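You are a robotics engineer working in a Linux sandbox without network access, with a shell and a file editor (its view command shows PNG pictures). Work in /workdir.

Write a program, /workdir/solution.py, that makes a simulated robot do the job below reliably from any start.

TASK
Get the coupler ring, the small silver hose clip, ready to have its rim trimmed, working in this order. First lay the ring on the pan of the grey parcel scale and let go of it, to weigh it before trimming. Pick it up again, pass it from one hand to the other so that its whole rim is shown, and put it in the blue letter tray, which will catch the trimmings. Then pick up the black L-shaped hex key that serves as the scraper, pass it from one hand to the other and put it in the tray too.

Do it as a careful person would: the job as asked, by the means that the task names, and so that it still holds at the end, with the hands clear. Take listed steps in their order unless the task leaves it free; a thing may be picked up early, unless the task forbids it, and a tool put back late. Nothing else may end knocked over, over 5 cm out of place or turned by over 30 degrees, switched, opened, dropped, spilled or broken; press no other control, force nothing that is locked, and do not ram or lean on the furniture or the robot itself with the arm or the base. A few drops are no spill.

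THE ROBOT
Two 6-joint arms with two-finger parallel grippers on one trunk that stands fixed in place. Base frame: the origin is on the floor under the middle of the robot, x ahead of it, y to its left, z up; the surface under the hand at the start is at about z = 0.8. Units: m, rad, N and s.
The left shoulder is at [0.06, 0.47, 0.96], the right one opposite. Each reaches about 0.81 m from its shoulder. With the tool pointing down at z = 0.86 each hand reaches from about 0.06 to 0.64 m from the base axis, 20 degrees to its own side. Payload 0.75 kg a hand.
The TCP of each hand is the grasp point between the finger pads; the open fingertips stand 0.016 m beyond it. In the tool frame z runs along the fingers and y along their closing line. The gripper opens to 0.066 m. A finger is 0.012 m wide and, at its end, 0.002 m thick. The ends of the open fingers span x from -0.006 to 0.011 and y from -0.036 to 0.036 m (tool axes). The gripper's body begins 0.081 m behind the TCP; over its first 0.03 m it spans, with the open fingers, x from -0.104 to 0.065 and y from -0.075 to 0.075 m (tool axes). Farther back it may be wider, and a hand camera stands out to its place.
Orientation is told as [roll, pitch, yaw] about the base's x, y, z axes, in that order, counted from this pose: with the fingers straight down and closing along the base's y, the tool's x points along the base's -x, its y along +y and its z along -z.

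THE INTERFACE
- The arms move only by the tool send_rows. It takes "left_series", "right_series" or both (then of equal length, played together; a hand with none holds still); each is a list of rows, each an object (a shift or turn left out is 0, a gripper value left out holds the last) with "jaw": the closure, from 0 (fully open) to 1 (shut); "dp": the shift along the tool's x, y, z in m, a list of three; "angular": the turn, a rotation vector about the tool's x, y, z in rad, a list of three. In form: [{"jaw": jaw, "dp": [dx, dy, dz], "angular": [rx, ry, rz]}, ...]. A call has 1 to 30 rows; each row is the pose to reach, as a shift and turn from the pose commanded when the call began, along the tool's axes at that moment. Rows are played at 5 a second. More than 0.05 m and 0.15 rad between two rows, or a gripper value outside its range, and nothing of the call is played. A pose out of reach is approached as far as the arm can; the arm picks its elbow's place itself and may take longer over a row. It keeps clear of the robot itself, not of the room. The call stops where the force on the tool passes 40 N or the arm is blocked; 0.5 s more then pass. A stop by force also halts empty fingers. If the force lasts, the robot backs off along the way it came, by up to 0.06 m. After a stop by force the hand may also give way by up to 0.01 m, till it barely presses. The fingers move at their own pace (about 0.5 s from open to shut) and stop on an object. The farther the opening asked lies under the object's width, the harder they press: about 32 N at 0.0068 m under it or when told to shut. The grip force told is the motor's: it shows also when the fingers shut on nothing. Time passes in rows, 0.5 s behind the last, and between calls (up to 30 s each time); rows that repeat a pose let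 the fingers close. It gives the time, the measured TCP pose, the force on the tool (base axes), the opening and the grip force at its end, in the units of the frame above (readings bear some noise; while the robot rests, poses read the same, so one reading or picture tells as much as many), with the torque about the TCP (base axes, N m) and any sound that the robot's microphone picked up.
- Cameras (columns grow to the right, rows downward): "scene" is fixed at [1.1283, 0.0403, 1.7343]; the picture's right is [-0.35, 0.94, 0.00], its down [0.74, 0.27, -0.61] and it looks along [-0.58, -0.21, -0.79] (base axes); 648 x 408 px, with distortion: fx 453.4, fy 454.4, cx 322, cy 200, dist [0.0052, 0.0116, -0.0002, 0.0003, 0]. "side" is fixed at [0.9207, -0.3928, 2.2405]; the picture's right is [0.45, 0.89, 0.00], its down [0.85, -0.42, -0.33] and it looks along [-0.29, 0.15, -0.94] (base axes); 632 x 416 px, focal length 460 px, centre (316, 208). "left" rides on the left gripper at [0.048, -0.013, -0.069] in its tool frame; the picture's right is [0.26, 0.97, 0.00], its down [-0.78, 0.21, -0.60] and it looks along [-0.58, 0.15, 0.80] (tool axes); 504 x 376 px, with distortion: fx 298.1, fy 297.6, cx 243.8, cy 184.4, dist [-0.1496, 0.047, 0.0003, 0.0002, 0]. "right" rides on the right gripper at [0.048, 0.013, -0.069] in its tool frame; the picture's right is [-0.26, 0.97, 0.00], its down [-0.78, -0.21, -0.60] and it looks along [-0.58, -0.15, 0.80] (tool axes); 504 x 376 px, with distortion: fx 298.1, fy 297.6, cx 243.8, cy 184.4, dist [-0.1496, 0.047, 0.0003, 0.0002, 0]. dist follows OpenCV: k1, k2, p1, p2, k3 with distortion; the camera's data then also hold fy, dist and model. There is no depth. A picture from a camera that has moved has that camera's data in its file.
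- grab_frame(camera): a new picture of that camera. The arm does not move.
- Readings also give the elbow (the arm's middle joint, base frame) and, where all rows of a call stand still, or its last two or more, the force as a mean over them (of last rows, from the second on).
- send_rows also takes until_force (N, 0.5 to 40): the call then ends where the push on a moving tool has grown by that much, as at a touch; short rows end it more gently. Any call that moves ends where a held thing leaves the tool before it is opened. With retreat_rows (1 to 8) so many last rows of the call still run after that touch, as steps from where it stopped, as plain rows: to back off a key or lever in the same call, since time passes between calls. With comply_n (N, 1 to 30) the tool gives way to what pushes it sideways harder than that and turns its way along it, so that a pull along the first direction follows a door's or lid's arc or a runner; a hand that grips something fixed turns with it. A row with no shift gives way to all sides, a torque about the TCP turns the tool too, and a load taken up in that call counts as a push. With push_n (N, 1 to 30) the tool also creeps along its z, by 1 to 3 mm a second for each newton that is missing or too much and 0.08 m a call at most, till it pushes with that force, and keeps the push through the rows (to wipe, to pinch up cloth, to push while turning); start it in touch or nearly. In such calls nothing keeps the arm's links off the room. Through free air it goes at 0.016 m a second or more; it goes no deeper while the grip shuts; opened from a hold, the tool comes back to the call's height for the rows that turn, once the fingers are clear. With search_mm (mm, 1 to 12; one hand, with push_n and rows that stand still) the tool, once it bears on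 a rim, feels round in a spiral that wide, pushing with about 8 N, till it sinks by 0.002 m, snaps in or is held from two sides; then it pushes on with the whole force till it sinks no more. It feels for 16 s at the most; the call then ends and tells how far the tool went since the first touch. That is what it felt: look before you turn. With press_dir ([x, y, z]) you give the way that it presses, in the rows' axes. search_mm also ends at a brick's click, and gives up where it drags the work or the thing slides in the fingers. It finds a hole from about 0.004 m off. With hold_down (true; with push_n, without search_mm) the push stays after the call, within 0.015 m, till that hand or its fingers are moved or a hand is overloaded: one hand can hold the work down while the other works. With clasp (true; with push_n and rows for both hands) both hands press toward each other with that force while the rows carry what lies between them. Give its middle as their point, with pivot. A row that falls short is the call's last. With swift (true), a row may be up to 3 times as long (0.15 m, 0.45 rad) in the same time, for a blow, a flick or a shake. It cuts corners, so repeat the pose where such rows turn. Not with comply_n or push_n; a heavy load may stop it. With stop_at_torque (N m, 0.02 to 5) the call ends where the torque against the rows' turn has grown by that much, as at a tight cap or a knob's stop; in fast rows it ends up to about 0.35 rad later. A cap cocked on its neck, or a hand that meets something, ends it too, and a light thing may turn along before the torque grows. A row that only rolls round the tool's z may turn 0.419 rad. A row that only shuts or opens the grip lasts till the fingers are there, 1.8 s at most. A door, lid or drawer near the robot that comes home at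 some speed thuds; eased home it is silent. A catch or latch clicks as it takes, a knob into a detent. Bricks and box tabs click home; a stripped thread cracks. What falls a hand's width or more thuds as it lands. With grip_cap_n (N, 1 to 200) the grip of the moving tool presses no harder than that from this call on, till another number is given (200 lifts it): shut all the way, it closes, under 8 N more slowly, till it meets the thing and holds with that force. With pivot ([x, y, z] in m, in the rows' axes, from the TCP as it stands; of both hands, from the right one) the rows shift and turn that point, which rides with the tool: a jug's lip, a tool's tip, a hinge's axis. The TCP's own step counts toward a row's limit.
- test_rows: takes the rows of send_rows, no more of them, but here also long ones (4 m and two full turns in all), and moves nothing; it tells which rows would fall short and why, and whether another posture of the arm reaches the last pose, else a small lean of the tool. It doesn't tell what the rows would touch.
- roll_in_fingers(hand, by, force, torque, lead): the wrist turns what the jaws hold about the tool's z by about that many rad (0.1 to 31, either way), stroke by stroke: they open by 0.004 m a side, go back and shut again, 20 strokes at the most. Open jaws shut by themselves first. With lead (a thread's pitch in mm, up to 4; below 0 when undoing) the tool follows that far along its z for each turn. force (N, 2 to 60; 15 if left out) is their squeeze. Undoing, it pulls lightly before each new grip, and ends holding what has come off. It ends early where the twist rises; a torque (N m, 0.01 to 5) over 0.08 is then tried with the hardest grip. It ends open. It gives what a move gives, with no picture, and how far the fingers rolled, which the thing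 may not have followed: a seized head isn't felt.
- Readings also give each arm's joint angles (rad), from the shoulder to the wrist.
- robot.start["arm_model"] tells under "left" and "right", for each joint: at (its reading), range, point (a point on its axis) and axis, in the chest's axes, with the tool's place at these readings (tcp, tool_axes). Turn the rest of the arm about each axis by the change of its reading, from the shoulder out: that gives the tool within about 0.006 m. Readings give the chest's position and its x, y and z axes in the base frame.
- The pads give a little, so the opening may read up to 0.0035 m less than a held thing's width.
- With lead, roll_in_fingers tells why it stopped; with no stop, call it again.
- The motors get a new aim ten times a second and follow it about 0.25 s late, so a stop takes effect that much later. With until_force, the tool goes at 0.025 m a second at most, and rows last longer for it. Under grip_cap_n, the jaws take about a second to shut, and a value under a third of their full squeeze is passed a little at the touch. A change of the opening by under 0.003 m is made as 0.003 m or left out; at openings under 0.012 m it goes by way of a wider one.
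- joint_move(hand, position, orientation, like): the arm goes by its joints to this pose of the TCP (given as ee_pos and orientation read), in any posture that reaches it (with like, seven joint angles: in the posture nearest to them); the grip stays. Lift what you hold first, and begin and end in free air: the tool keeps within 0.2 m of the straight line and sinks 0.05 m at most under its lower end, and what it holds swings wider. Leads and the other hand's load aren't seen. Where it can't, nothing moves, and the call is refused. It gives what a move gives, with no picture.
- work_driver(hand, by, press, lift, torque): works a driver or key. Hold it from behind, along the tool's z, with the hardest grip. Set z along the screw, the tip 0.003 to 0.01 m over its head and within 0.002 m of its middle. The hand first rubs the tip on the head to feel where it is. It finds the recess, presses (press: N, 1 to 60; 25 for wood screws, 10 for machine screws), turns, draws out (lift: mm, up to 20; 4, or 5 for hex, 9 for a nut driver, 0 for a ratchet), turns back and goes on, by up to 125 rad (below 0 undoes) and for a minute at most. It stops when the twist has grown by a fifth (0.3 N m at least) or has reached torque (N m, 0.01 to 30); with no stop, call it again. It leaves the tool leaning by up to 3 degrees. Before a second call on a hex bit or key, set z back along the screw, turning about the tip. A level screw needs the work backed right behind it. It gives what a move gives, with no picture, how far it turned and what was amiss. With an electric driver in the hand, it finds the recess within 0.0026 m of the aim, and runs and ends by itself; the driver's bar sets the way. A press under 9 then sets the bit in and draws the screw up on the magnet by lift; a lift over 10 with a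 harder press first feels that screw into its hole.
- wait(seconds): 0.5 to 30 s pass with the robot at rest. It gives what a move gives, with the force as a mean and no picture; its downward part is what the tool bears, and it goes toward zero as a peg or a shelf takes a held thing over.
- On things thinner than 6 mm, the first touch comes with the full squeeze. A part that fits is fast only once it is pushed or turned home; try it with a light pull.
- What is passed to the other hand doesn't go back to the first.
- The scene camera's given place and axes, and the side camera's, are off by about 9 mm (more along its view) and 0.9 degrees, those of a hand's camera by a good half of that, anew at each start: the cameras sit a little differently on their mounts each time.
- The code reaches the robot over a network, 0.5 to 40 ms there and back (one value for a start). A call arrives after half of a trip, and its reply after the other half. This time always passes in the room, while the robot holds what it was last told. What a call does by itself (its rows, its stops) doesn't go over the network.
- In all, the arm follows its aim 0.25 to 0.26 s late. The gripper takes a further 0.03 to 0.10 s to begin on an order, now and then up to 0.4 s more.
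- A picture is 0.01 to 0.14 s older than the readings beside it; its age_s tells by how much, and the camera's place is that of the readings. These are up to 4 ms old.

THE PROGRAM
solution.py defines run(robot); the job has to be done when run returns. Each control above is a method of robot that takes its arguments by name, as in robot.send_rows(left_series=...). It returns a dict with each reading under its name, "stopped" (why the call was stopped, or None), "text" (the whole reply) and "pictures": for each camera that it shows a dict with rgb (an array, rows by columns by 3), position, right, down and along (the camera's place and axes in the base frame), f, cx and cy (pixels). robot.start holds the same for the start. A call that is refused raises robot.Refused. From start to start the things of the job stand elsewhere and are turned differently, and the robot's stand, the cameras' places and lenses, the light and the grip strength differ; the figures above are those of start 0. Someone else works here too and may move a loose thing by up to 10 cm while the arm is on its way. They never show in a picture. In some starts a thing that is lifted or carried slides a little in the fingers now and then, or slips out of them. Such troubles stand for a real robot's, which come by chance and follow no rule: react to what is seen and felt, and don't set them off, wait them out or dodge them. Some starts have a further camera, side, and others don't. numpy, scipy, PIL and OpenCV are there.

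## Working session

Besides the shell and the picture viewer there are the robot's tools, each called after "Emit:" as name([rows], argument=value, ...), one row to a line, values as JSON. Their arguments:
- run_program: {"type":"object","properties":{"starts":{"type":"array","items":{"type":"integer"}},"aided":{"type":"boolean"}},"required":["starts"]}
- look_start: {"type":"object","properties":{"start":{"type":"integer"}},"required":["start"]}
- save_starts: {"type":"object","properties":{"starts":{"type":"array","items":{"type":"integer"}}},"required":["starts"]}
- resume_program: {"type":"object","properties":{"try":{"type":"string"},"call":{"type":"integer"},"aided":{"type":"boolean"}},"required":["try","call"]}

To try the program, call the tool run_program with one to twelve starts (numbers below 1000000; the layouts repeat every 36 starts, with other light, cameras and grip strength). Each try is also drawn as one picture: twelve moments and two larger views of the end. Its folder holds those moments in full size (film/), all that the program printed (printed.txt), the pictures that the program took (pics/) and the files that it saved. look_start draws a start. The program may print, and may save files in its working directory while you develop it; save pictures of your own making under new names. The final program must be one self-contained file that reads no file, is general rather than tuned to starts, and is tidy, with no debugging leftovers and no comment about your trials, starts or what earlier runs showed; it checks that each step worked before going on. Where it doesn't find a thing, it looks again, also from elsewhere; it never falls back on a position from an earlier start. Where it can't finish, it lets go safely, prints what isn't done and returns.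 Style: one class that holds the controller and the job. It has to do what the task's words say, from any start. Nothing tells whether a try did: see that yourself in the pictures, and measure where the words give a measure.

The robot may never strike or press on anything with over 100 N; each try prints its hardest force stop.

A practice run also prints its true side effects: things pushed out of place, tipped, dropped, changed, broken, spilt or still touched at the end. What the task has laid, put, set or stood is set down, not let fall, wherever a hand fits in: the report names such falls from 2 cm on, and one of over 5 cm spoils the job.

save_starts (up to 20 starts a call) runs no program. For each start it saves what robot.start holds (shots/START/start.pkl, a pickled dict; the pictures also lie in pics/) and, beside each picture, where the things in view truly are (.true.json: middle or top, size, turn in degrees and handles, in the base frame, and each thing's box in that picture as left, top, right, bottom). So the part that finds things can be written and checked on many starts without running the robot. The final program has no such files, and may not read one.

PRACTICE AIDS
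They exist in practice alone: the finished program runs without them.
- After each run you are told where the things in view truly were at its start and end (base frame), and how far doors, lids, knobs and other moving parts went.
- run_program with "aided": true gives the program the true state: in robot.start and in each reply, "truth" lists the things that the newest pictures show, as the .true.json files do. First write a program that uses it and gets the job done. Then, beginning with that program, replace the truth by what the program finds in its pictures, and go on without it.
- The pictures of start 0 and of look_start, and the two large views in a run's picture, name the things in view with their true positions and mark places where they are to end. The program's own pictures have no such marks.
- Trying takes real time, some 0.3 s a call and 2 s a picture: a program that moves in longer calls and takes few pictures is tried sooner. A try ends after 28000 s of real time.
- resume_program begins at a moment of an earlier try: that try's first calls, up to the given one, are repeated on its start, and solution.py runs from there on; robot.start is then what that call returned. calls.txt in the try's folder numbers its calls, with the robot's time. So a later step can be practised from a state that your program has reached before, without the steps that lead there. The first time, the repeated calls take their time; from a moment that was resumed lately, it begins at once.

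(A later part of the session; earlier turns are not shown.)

View /workdir/v/scene0.png

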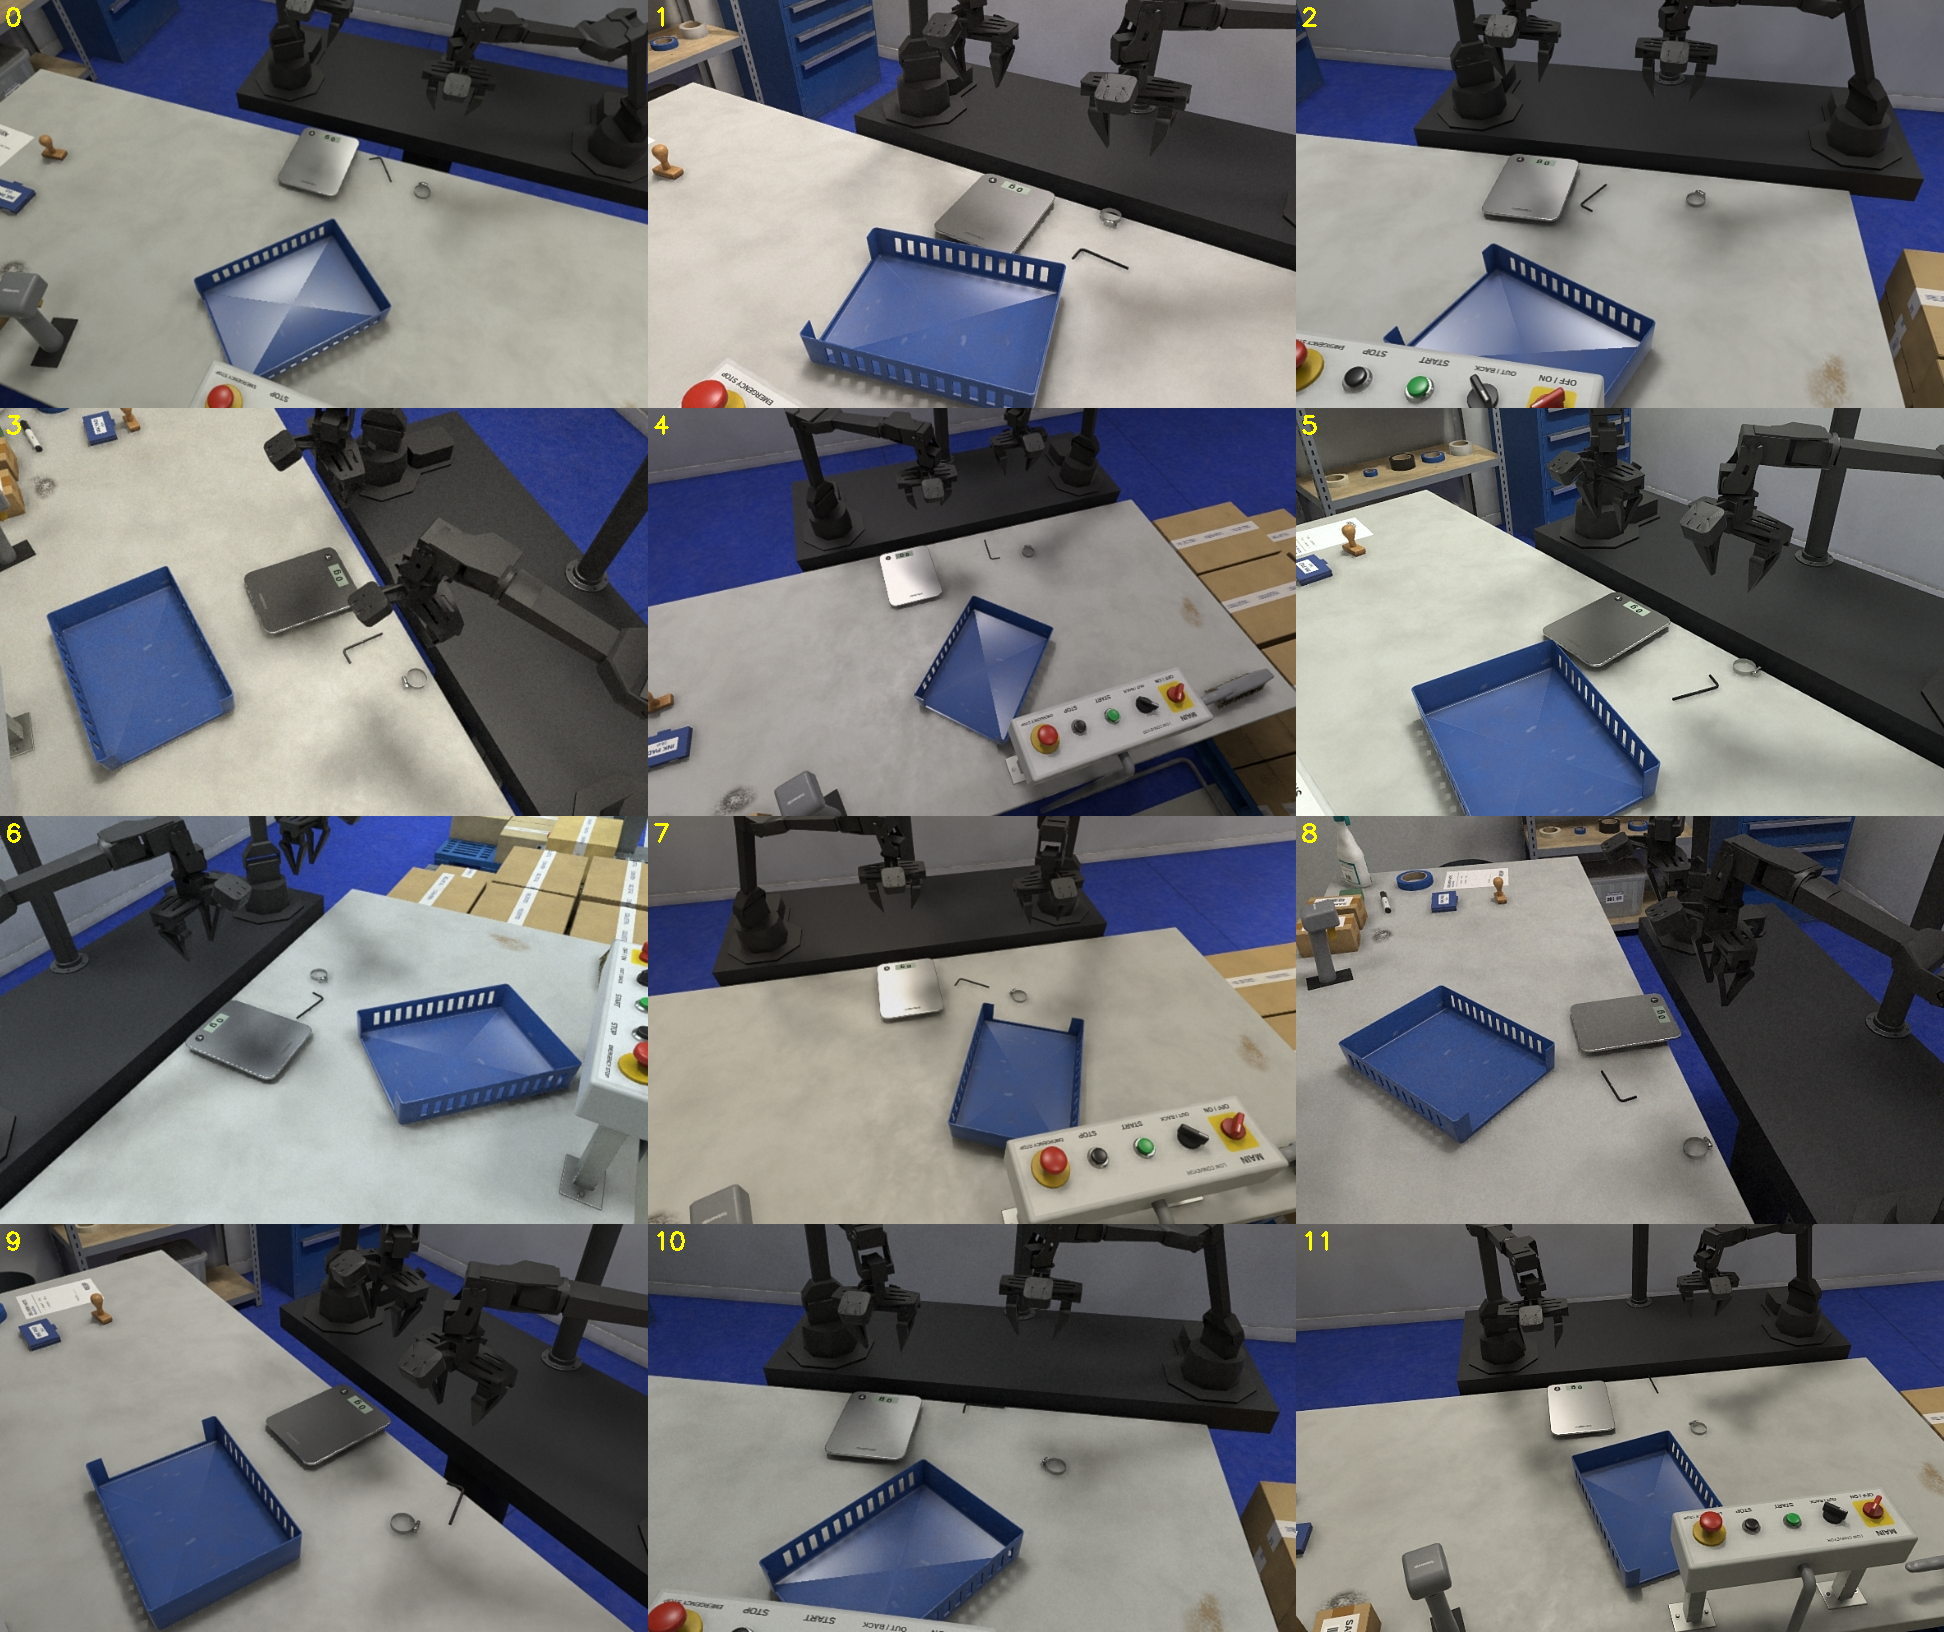

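View /workdir/v/scene1.png

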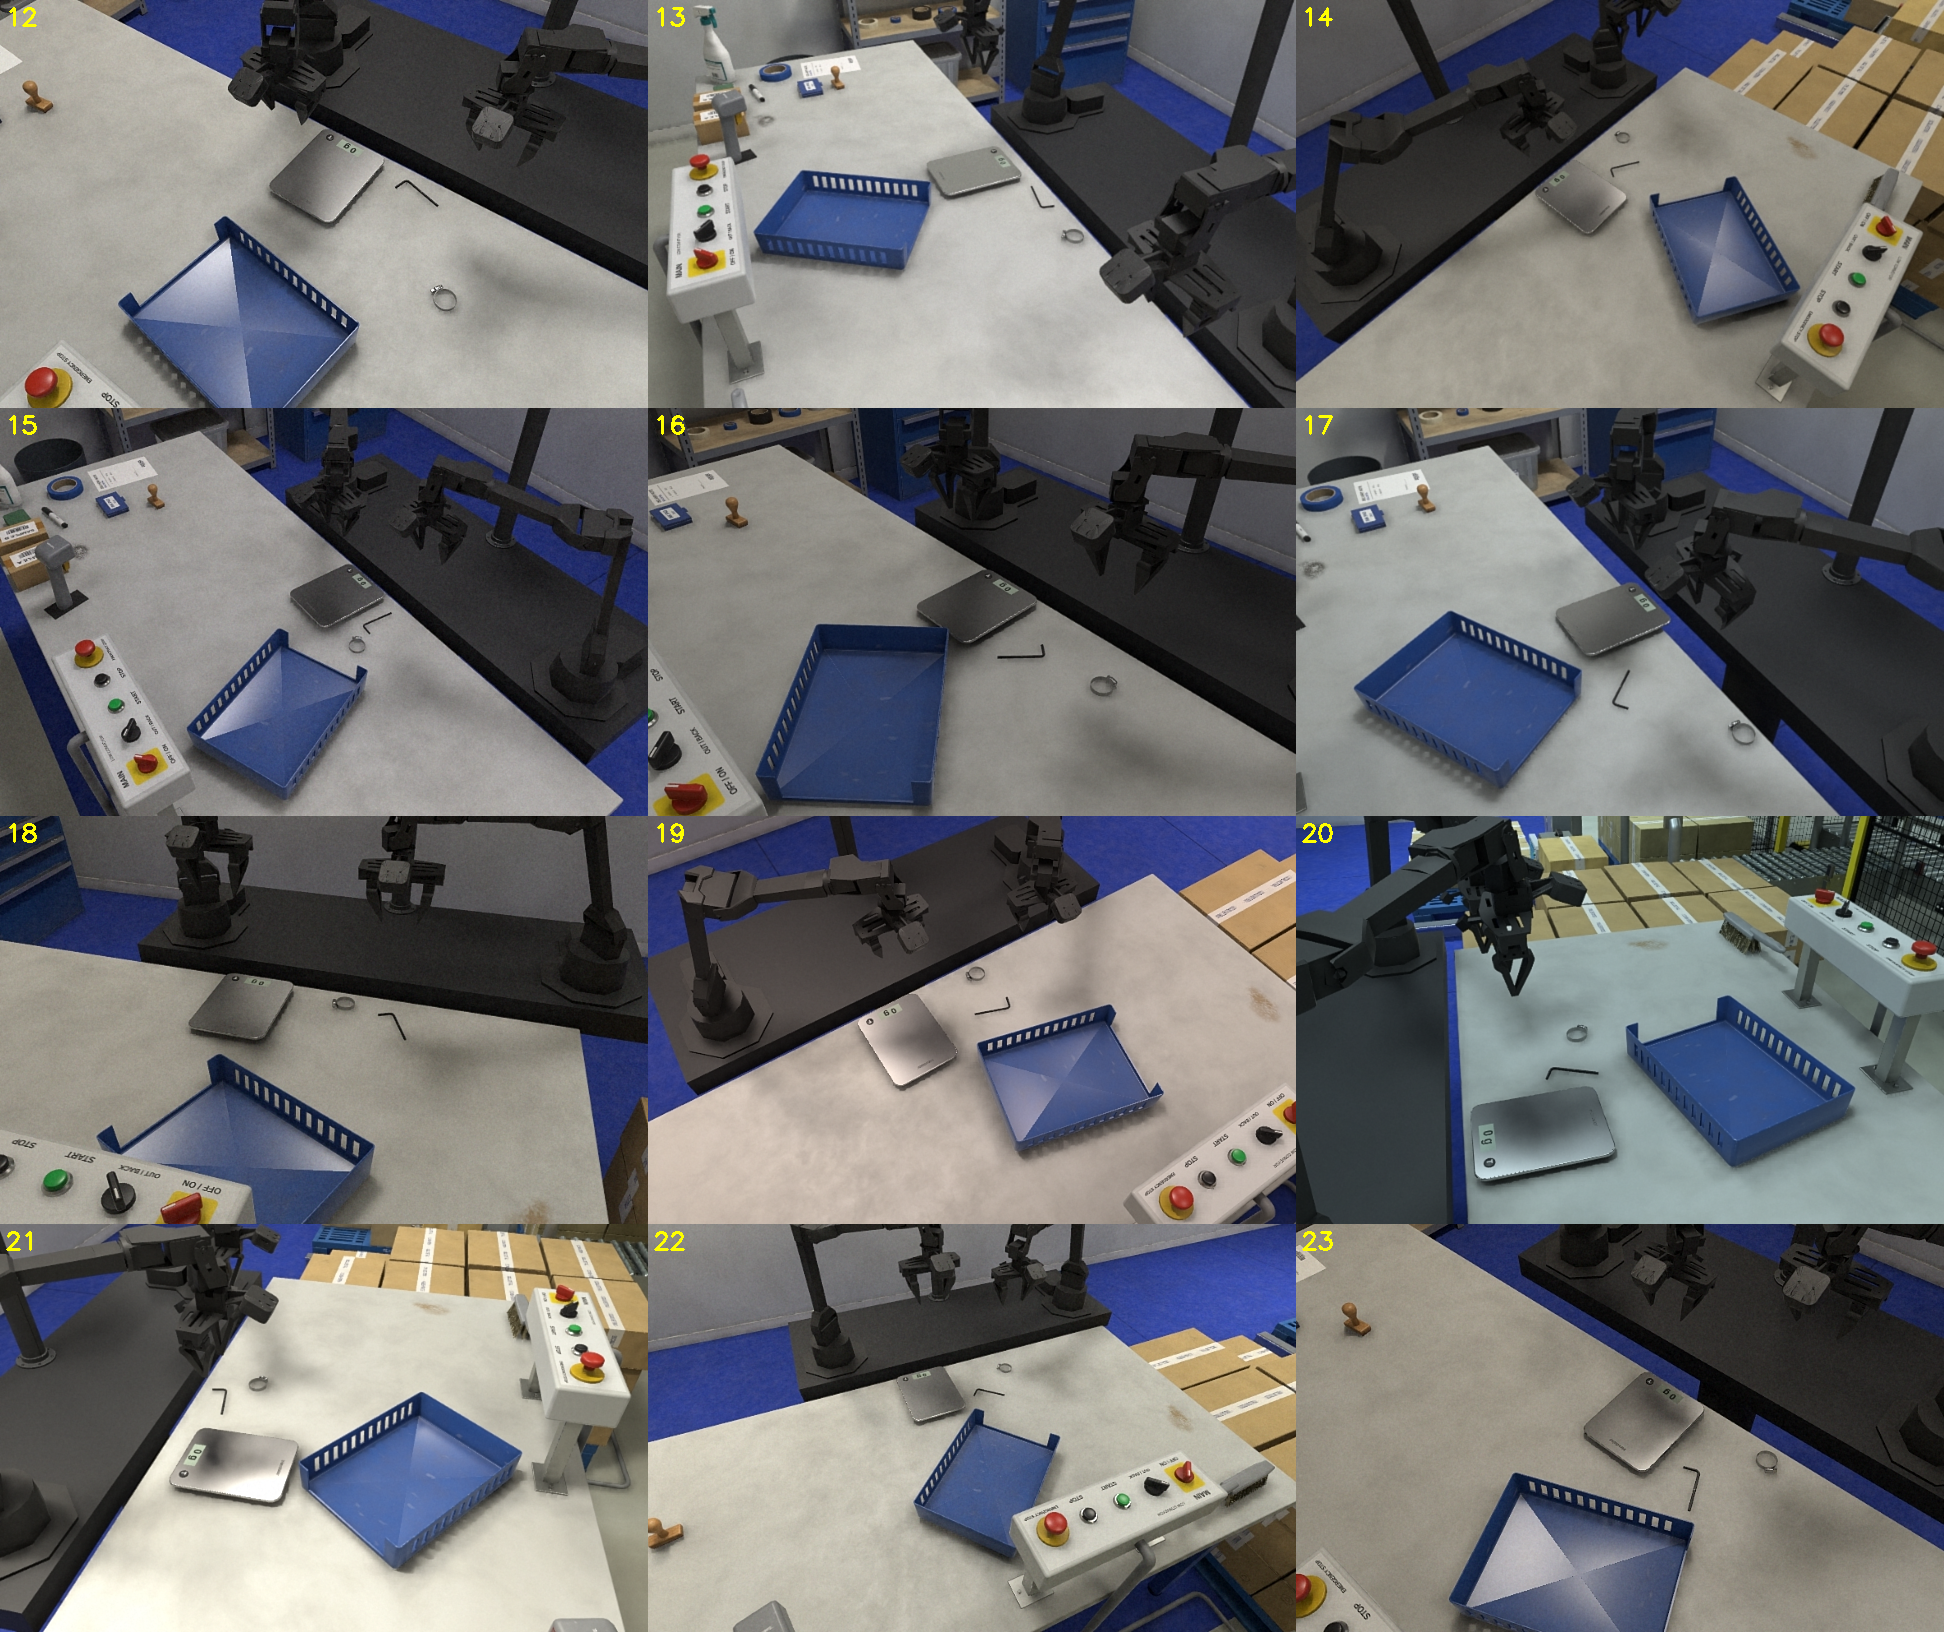

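View /workdir/v/scene2.png

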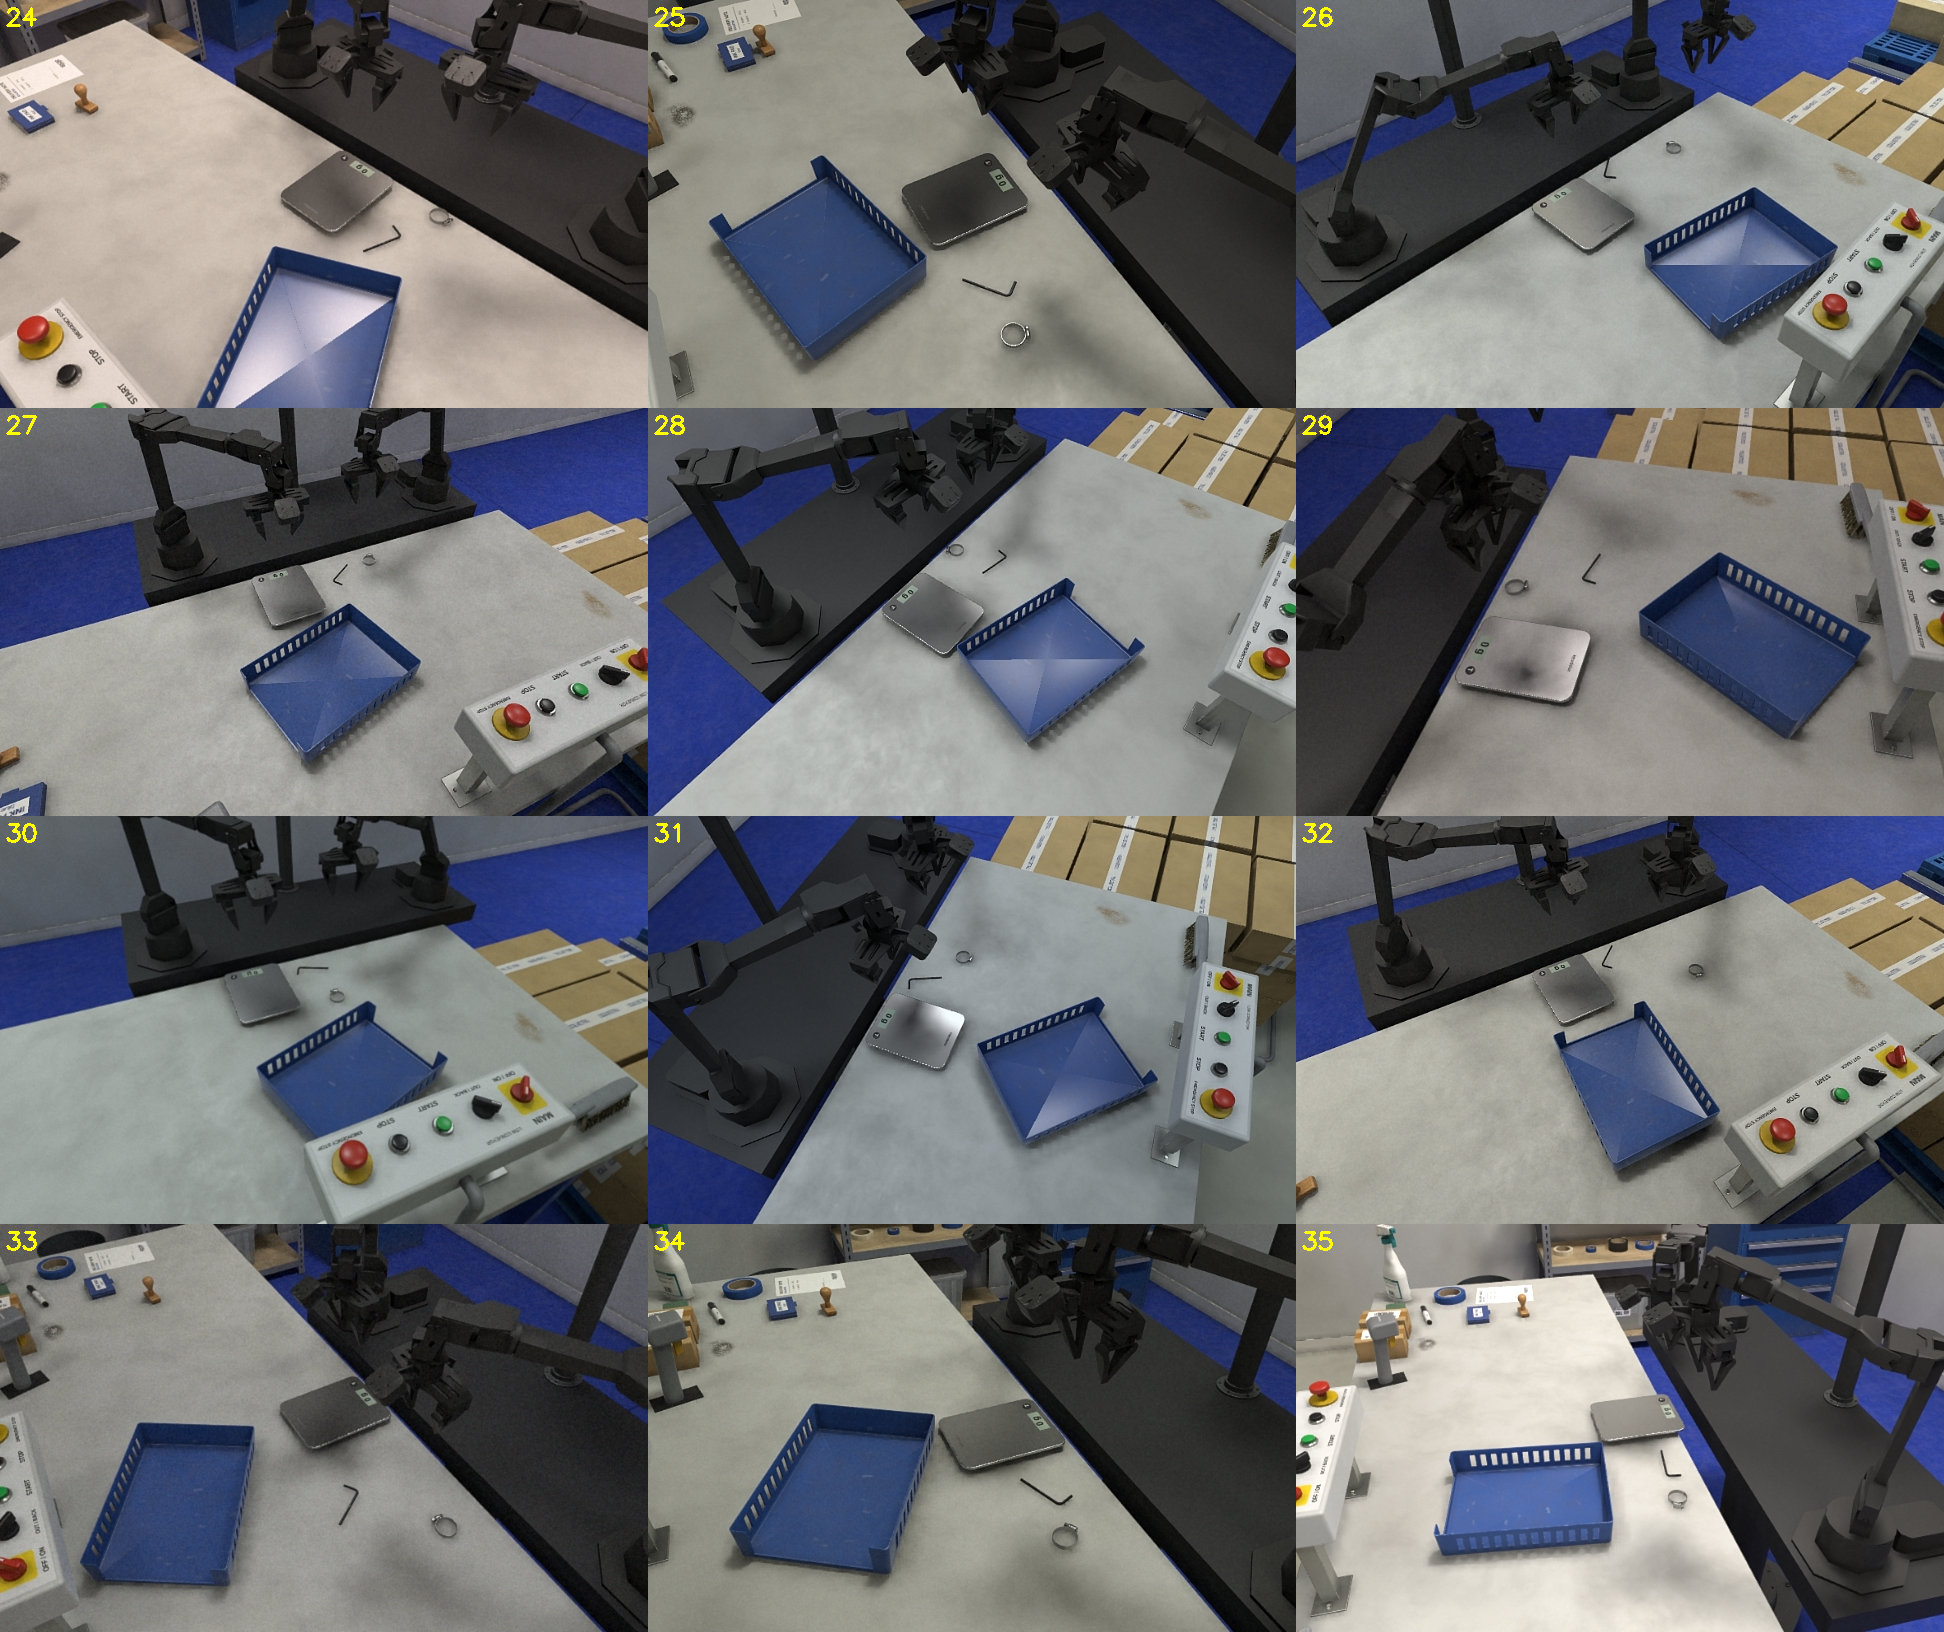

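```bash
cd /workdir; python3 -c "
import cv2, numpy as np
ims=[]
for i in [1,5,7,9,10,11,16,19,25,26,28,32]:
    im=cv2.imread(f'shots/{i}/pics/000_left.png'); cv2.putText(im,str(i),(5,25),0,0.8,(0,255,255),2); ims.append(im)
cv2.imwrite(f'v/left.png',np.vstack([np.hstack(ims[4*r:4*r+4]) for r in range(3)]))
"
cat shots/11/pics/000_scene.true.json; echo; cat shots/1/pics/000_scene.true.json; echo
cat > reach.py <<'E'
import pickle, json, numpy as np, glob
S={'L':np.array([.06,.47]),'R':np.array([.06,-.47])}
def rect(c,size,yaw,m):
    a=np.radians(yaw);R=np.array([[np.cos(a),-np.sin(a)],[np.sin(a),np.cos(a)]])
    u,v=np.meshgrid(np.linspace(-1,1,21)*(size[0]/2-m),np.linspace(-1,1,21)*(size[1]/2-m))
    return np.c_[u.ravel(),v.ravel()]@R.T+c[:2]
for i in range(36):
    T={}
    for f in glob.glob(f'shots/{i}/pics/*.true.json'):
        for t in json.load(open(f))['things']: T[t['name']]=t
    o=f'{i:2d} '
    for h in 'LR':
        d=lambda p:np.linalg.norm(np.atleast_2d(p)[:,:2]-S[h],axis=1).min()
        p=T['parcel scale pan'];t=T['rack letter tray']
        o+=f"| {h}: ring {d(T['hose clip']['centre']):.3f} pan {d(rect(p['top'],p['size'],p['yaw'],.032)):.3f} key {d(T['hex key']['centre']):.3f} tray {d(rect(t['top'],t['size'],t['yaw'],.07)):.3f} "
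    print(o)
E
python3 reach.py
```

```text
{"time_s": 0.0, "things": [{"name": "hose clip", "centre": [0.452, 0.036, 0.806], "size": [0.042, 0.049, 0.012], "yaw": -78.0, "tilt": 0, "foot_top_z": [0.8, 0.812], "box": [392, 196, 411, 211]}, {"name": "parcel scale pan", "top": [0.343, -0.266, 0.818], "size": [0.146, 0.14], "yaw": -90.0}, {"name": "rack letter tray", "top": [0.71, -0.148, 0.804], "size": [0.24, 0.33], "yaw": 103.0}, {"name": "hex key", "centre": [0.235, -0.048, 0.789], "size": [0.095, 0.036, 0.005], "yaw": -174.0, "tilt": 64, "foot_top_z": [0.772, 0.807], "handles": [[0.244, -0.04, 0.803]], "box": [349, 151, 363, 170]}, {"name": "parcel scale", "centre": [0.325, -0.266, 0.809], "size": [0.17, 0.22, 0.018], "yaw": -90.0, "tilt": 0, "foot_top_z": [0.8, 0.818], "box": [251, 156, 319, 211]}, {"name": "parcel scale tare button", "centre": [0.239, -0.321, 0.819], "handles": [[0.239, -0.321, 0.821]], "moves": "slides", "axis": [0.0, 0.0, -1.0], "now": -0.0, "shut_open": [0.0, 0.002], "box": [258, 163, 265, 167]}, {"name": "letter tray", "centre": [0.71, -0.148, 0.832], "size": [0.255, 0.345, 0.065], "yaw": 103.0, "tilt": 0, "foot_top_z": [0.8, 0.865], "box": [275, 207, 427, 364]}]}
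{"time_s": 0.0, "things": [{"name": "hose clip", "centre": [0.221, 0.081, 0.806], "size": [0.042, 0.049, 0.012], "yaw": 101.0, "tilt": 0, "foot_top_z": [0.8, 0.812], "box": [452, 208, 474, 227]}, {"name": "parcel scale pan", "top": [0.343, -0.118, 0.818], "size": [0.146, 0.14], "yaw": -90.0}, {"name": "rack letter tray", "top": [0.612, -0.061, 0.804], "size": [0.24, 0.33], "yaw": 13.0}, {"name": "hex key", "centre": [0.352, 0.107, 0.802], "size": [0.095, 0.036, 0.005], "yaw": -96.0, "tilt": 0, "foot_top_z": [0.8, 0.805], "handles": [[0.338, 0.118, 0.802]], "box": [424, 248, 481, 270]}, {"name": "parcel scale tare button", "centre": [0.239, -0.173, 0.819], "handles": [[0.239, -0.173, 0.821]], "moves": "slides", "axis": [0.0, 0.0, -1.0], "now": -0.0, "shut_open": [0.0, 0.002], "box": [340, 177, 349, 183]}, {"name": "parcel scale", "centre": [0.325, -0.118, 0.809], "size": [0.17, 0.22, 0.018], "yaw": -90.0, "tilt": 0, "foot_top_z": [0.8, 0.818], "box": [286, 174, 407, 253]}, {"name": "letter tray", "centre": [0.612, -0.061, 0.832], "size": [0.255, 0.345, 0.065], "yaw": 13.0, "tilt": 0, "foot_top_z": [0.8, 0.865], "box": [151, 227, 418, 410]}]}
 0 | L: ring 0.529 pan 0.744 key 0.624 tray 0.854 | R: ring 0.562 pan 0.301 key 0.438 tray 0.666 
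 1 | L: ring 0.421 pan 0.599 key 0.466 tray 0.659 | R: ring 0.574 pan 0.396 key 0.647 tray 0.607 
 2 | L: ring 0.431 pan 0.726 key 0.634 tray 0.847 | R: ring 0.627 pan 0.301 key 0.452 tray 0.658 
 3 | L: ring 0.445 pan 0.709 key 0.561 tray 0.816 | R: ring 0.563 pan 0.353 key 0.492 tray 0.658 
 4 | L: ring 0.419 pan 0.730 key 0.488 tray 0.786 | R: ring 0.685 pan 0.298 key 0.558 tray 0.662 
 5 | L: ring 0.397 pan 0.640 key 0.484 tray 0.663 | R: ring 0.601 pan 0.362 key 0.606 tray 0.630 
 6 | L: ring 0.345 pan 0.491 key 0.438 tray 0.658 | R: ring 0.794 pan 0.497 key 0.703 tray 0.813 
 7 | L: ring 0.424 pan 0.551 key 0.456 tray 0.602 | R: ring 0.786 pan 0.440 key 0.650 tray 0.808 
 8 | L: ring 0.359 pan 0.648 key 0.564 tray 0.769 | R: ring 0.700 pan 0.359 key 0.577 tray 0.667 
 9 | L: ring 0.482 pan 0.653 key 0.411 tray 0.756 | R: ring 0.675 pan 0.367 key 0.642 tray 0.624 
10 | L: ring 0.497 pan 0.756 key 0.554 tray 0.787 | R: ring 0.664 pan 0.284 key 0.442 tray 0.621 
11 | L: ring 0.585 pan 0.737 key 0.547 tray 0.804 | R: ring 0.640 pan 0.294 key 0.457 tray 0.622 
12 | L: ring 0.528 pan 0.718 key 0.567 tray 0.808 | R: ring 0.686 pan 0.306 key 0.455 tray 0.624 
13 | L: ring 0.490 pan 0.798 key 0.644 tray 0.851 | R: ring 0.521 pan 0.295 key 0.365 tray 0.598 
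14 | L: ring 0.258 pan 0.450 key 0.389 tray 0.620 | R: ring 0.805 pan 0.539 key 0.747 tray 0.834 
15 | L: ring 0.526 pan 0.593 key 0.494 tray 0.595 | R: ring 0.624 pan 0.401 key 0.554 tray 0.737 
16 | L: ring 0.419 pan 0.669 key 0.583 tray 0.782 | R: ring 0.657 pan 0.340 key 0.529 tray 0.617 
17 | L: ring 0.337 pan 0.651 key 0.571 tray 0.744 | R: ring 0.724 pan 0.363 key 0.604 tray 0.671 
18 | L: ring 0.553 pan 0.727 key 0.468 tray 0.807 | R: ring 0.462 pan 0.300 key 0.591 tray 0.661 
19 | L: ring 0.389 pan 0.604 key 0.465 tray 0.582 | R: ring 0.624 pan 0.392 key 0.646 tray 0.712 
20 | L: ring 0.555 pan 0.674 key 0.633 tray 0.775 | R: ring 0.660 pan 0.336 key 0.535 tray 0.632 
21 | L: ring 0.495 pan 0.711 key 0.533 tray 0.863 | R: ring 0.593 pan 0.357 key 0.487 tray 0.599 
22 | L: ring 0.473 pan 0.696 key 0.618 tray 0.820 | R: ring 0.580 pan 0.321 key 0.542 tray 0.631 
23 | L: ring 0.330 pan 0.531 key 0.502 tray 0.640 | R: ring 0.747 pan 0.511 key 0.732 tray 0.797 
24 | L: ring 0.362 pan 0.554 key 0.489 tray 0.580 | R: ring 0.643 pan 0.436 key 0.638 tray 0.773 
25 | L: ring 0.537 pan 0.713 key 0.617 tray 0.826 | R: ring 0.672 pan 0.362 key 0.573 tray 0.609 
26 | L: ring 0.268 pan 0.506 key 0.346 tray 0.657 | R: ring 0.861 pan 0.482 key 0.667 tray 0.763 
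27 | L: ring 0.434 pan 0.686 key 0.543 tray 0.796 | R: ring 0.601 pan 0.327 key 0.516 tray 0.584 
28 | L: ring 0.493 pan 0.675 key 0.516 tray 0.745 | R: ring 0.508 pan 0.335 key 0.580 tray 0.554 
29 | L: ring 0.334 pan 0.492 key 0.380 tray 0.654 | R: ring 0.683 pan 0.496 key 0.826 tray 0.826 
30 | L: ring 0.646 pan 0.737 key 0.600 tray 0.787 | R: ring 0.535 pan 0.294 key 0.439 tray 0.648 
31 | L: ring 0.456 pan 0.633 key 0.522 tray 0.833 | R: ring 0.657 pan 0.368 key 0.516 tray 0.625 
32 | L: ring 0.432 pan 0.568 key 0.439 tray 0.724 | R: ring 0.833 pan 0.424 key 0.586 tray 0.610 
33 | L: ring 0.370 pan 0.665 key 0.573 tray 0.823 | R: ring 0.699 pan 0.343 key 0.641 tray 0.649 
34 | L: ring 0.375 pan 0.559 key 0.449 tray 0.708 | R: ring 0.734 pan 0.431 key 0.618 tray 0.625 
35 | L: ring 0.357 pan 0.564 key 0.432 tray 0.552 | R: ring 0.757 pan 0.444 key 0.635 tray 0.784 
```

View /workdir/v/left.png

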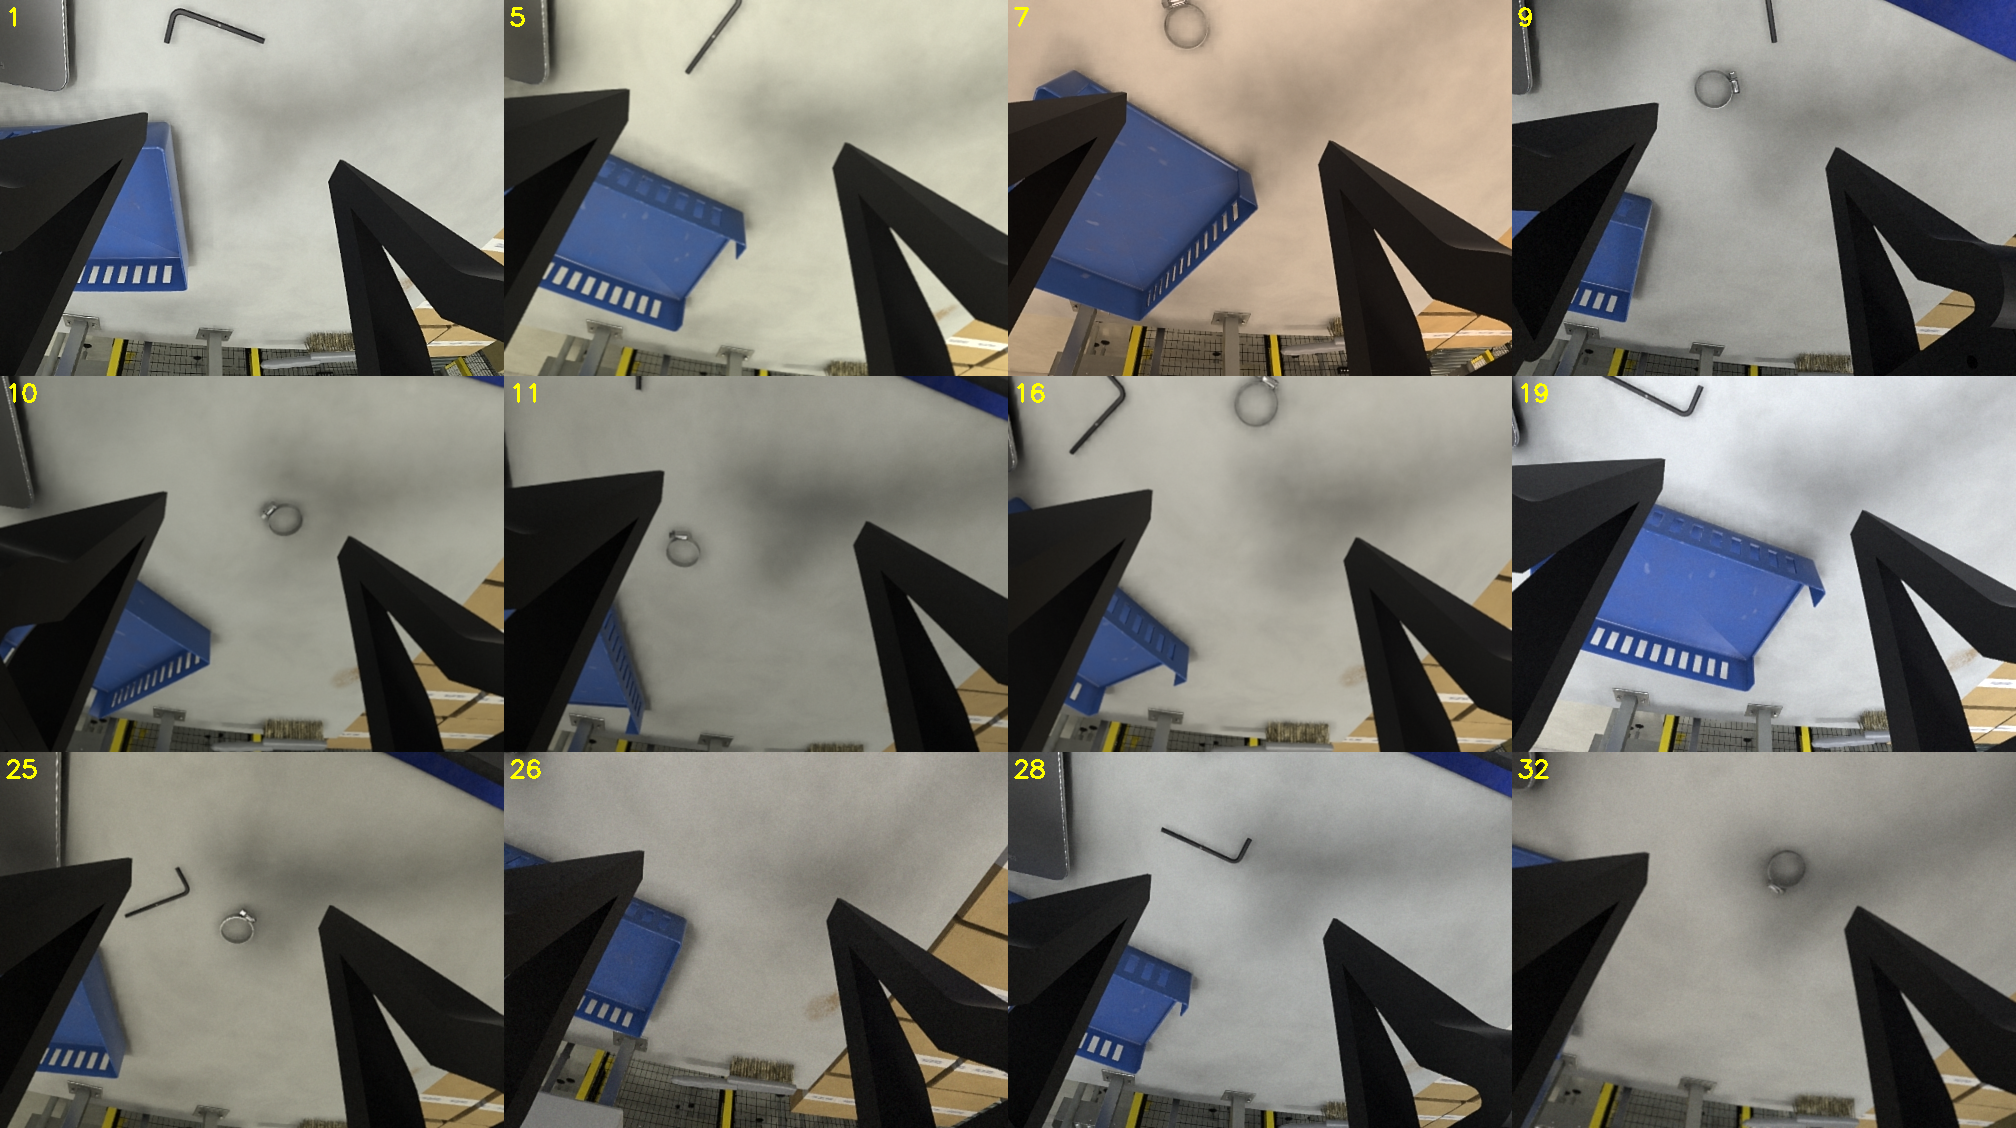

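```bash
mkdir -p /workdir/dev; cd /workdir/dev; cat > pbase.py <<'E'
import numpy as np, cv2, pickle, time
from scipy.spatial.transform import Rotation as Rot
DOWN=np.diag([-1.,1.,-1.])
def rv(v): return Rot.from_rotvec(v).as_matrix()
def tool(az,tilt=0.,roll=0.):
    return rv([0,0,az])@rv([0,-tilt,0])@DOWN@rv([0,0,roll])
class P:
    def __init__(s,robot):
        s.r=robot; s.last=robot.start; s.log=[]; s.cmd={h:s.pose(h) for h in('left','right')}
    def pose(s,h):
        return np.array(s.last[h+'_ee_pos']),Rot.from_euler('xyz',s.last[h+'_orientation']).as_matrix()@DOWN
    def rec(s,tag,r):
        s.log.append((tag,r,{h:(c[0].copy(),c[1].copy()) for h,c in s.cmd.items()}))
    def go(s,h,p=None,R=None,jaw=None,step=.03,hold=0,tag='',**kw):
        p0,R0=s.cmd[h]
        p=p0 if p is None else np.array(p,float); R=R0 if R is None else R
        d=R0.T@(p-p0); w=Rot.from_matrix(R0.T@R).as_rotvec()
        n=int(max(1,np.ceil(np.linalg.norm(d)/step),np.ceil(np.linalg.norm(w)/.13)))
        rows=[{'dp':list(d*k/n),'angular':list(w*k/n)} for k in range(1,n+1)]
        rows+=[dict(rows[-1]) for _ in range(hold)]
        if jaw is not None:
            for r in rows: r['jaw']=jaw
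        s.last=s.r.send_rows(**{h+'_series':rows},**kw); s.cmd[h]=(p,R); s.rec('go'+tag,s.last)
        q,Q=s.pose(h)
        print(tag,h,'cmd',p.round(4),'err mm',((q-p)*1e3).round(1),'deg',np.degrees(Rot.from_matrix(Q@R.T).as_rotvec()).round(1),'F',s.last[h+'_wrist_force'],'w',s.last[h+'_gripper_width'],s.last[h+'_grasp_force'],'t',s.last['clock'],s.last['stopped'])
    def pic(s,c,tag=''):
        r=s.r.grab_frame(camera=c); s.rec('pic'+tag,r); return r
    def save(s): pickle.dump(s.log,open('log.pkl','wb'))
E
cat > p1.py <<'E'
def run(robot):
    s=P(robot); T={t['name']:t for t in robot.start['truth']}
    c=np.array(T['hose clip']['centre']); h='left'
    az=np.arctan2(c[1]-.47,c[0]-.06)
    s.go(h,c+[0,0,.15],tool(az)); print(s.last['text']); print(s.last.keys(), list(s.last['pictures']))
    r=s.pic(h); print(r['text'], r.keys())
    for j in (.3,.6,.8,1.,0.):
        s.go(h,jaw=j); s.pic(h)
    for z in (.1,.07,.05,.035):
        s.go(h,c+[0,0,z]); s.pic(h)
    s.pic('scene');s.pic('side')
    for a in (.8,1.6,-.8):
        s.go(h,c+[0,0,.05],tool(az+a)); s.pic(h)
    s.go(h,c+[0,0,.05],tool(az,.6)); s.pic(h)
    s.go(h,c+[0,0,.08],tool(az));
    q=c+[.0,.1,0]
    s.go(h,q+[0,0,.05]); 
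    for z in np.arange(.04,-.02,-.004):
        s.go(h,[q[0],q[1],.8+z])
    s.pic(h); s.pic('scene')
    s.go(h,q+[0,0,.1])
    print(robot.test_rows(left_series=[{'dp':[-.5,0,0]}])['text'])
    s.save()
E
cat pbase.py p1.py > ../solution.py
```

```text
(no output)
```

Emit:
run_program(starts=[0], aided=true)

```text
start 0: the program ran to its end; ended at 38 s after 51 calls; force stops 1, the hardest at 48 N; side effects: none; picture: runs/003_start0/film.png
truly, at the start (base frame, m): hose clip middle [0.337, 0.019, 0.806], turned -90.0 degrees; parcel scale pan top [0.353, -0.27, 0.818], turned -90.0 degrees; rack letter tray top [0.751, -0.181, 0.804], turned 48.0 degrees; hex key middle [0.303, -0.105, 0.802], turned -147.0 degrees; parcel scale tare button middle [0.249, -0.325, 0.819], slid to -0.0 (shut 0.0, open 0.002); parcel scale middle [0.335, -0.27, 0.809], turned -90.0 degrees
truly, at the end (base frame, m): hose clip middle [0.337, 0.019, 0.806], turned -90.0 degrees; parcel scale pan top [0.353, -0.27, 0.818], turned -90.0 degrees; rack letter tray top [0.751, -0.181, 0.804], turned 48.0 degrees; hex key middle [0.303, -0.105, 0.802], turned -147.0 degrees; parcel scale tare button middle [0.249, -0.325, 0.819], slid to -0.0 (shut 0.0, open 0.002); parcel scale middle [0.335, -0.27, 0.809], turned -90.0 degrees
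truly, parts that move: parcel scale tare button slides from 0 (shut) to 2 (open) mm: -0 at the start, -0 to -0 on the way, -0 at the end
 deg [1.5 1.  0.3] F [9.2, -14.0, -6.2] w 0.066 0.0 t 21.9 None
 left cmd [0.337 0.019 0.886] err mm [-1.3  0.2  4.3] deg [-0.8 -0.3 -0.2] F [-11.6, 17.5, -1.0] w 0.066 0.0 t 23.4 None
 left cmd [0.337 0.119 0.856] err mm [-2.9 -0.9 -9. ] deg [ 0.8  1.1 -0.2] F [10.2, -14.6, -3.2] w 0.066 0.1 t 24.8 None
 left cmd [0.337 0.119 0.84 ] err mm [-1.4 -2.1  3. ] deg [-0.4  0.1 -0.2] F [2.8, -5.4, 2.2] w 0.066 0.1 t 25.5 None
 left cmd [0.337 0.119 0.836] err mm [-0.4 -3.   6.1] deg [-0.7 -0.1 -0.2] F [2.0, -3.8, 5.1] w 0.066 0.1 t 26.3 None
 left cmd [0.337 0.119 0.832] err mm [ 0.2 -3.2  8.6] deg [-1.  -0.3 -0.2] F [1.2, -2.8, 6.6] w 0.066 0.1 t 27.0 None
 left cmd [0.337 0.119 0.828] err mm [ 0.5 -3.2  9.3] deg [-1.  -0.3 -0.2] F [1.0, -3.6, 6.1] w 0.066 0.1 t 27.8 None
 left cmd [0.337 0.119 0.824] err mm [ 0.3 -2.8  8.6] deg [-0.9 -0.4 -0.2] F [1.0, -3.2, 6.6] w 0.066 0.0 t 28.5 None
 left cmd [0.337 0.119 0.82 ] err mm [ 0.7 -3.   8.9] deg [-1.  -0.3 -0.2] F [1.6, -3.6, 5.9] w 0.066 0.0 t 29.2 None
 left cmd [0.337 0.119 0.816] err mm [ 0.6 -3.2  8.5] deg [-1.  -0.3 -0.2] F [1.8, -3.0, 5.3] w 0.066 0.2 t 30.0 None
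 left cmd [0.337 0.119 0.812] err mm [ 1.  -3.4  9. ] deg [-1.  -0.3 -0.2] F [2.2, -3.3, 5.8] w 0.066 0.0 t 30.7 None
 left cmd [0.337 0.119 0.808] err mm [ 0.9 -3.6  9.2] deg [-1.  -0.3 -0.2] F [0.7, -2.6, 6.8] w 0.066 0.1 t 31.5 None
 left cmd [0.337 0.119 0.804] err mm [ 1.1 -3.7 12.8] deg [-1.2 -0.3 -0.5] F [4.4, -6.2, 16.2] w 0.0659 0.1 t 32.2 None
 left cmd [0.337 0.119 0.8  ] err mm [ 1.2 -3.9 16.7] deg [-1.2 -0.3 -0.7] F [1.4, 0.7, 21.9] w 0.0659 0.0 t 32.9 None
 left cmd [0.337 0.119 0.796] err mm [ 1.3 -4.  20.7] deg [-1.3 -0.3 -1. ] F [-0.1, 2.9, 26.8] w 0.0659 0.0 t 33.7 None
 left cmd [0.337 0.119 0.792] err mm [ 1.8 -4.3 24.8] deg [-1.4 -0.5 -1.5] F [-2.5, 4.7, 35.3] w 0.0659 0.0 t 34.4 None
 left cmd [0.337 0.119 0.788] err mm [ 1.4 -4.5 29. ] deg [-1.6 -0.5 -1.8] F [-1.9, 1.8, 1.0] w 0.066 0.0 t 35.5 stopped in row 1 (left hand): the force on the tool passed its limit at 48 N (the readings are from after the stop); the commanded pose is now the measured one
 left cmd [0.337 0.119 0.784] err mm [ 1.4 -4.5 33.1] deg [-1.5 -0.6 -1.8] F [-5.3, 7.6, 3.9] w 0.066 0.1 t 36.2 None
 left cmd [0.337 0.119 0.906] err mm [-3.3  1.1 14.3] deg [-0.3  0.4 -1.8] F [1.3, 0.3, -8.7] w 0.066 0.1 t 37.9 None
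left hand would fall short: row 1 (row 1: the arm is stretched; short by 0.365 m and 0.0 rad; no clear posture reaches the last pose from here)
```

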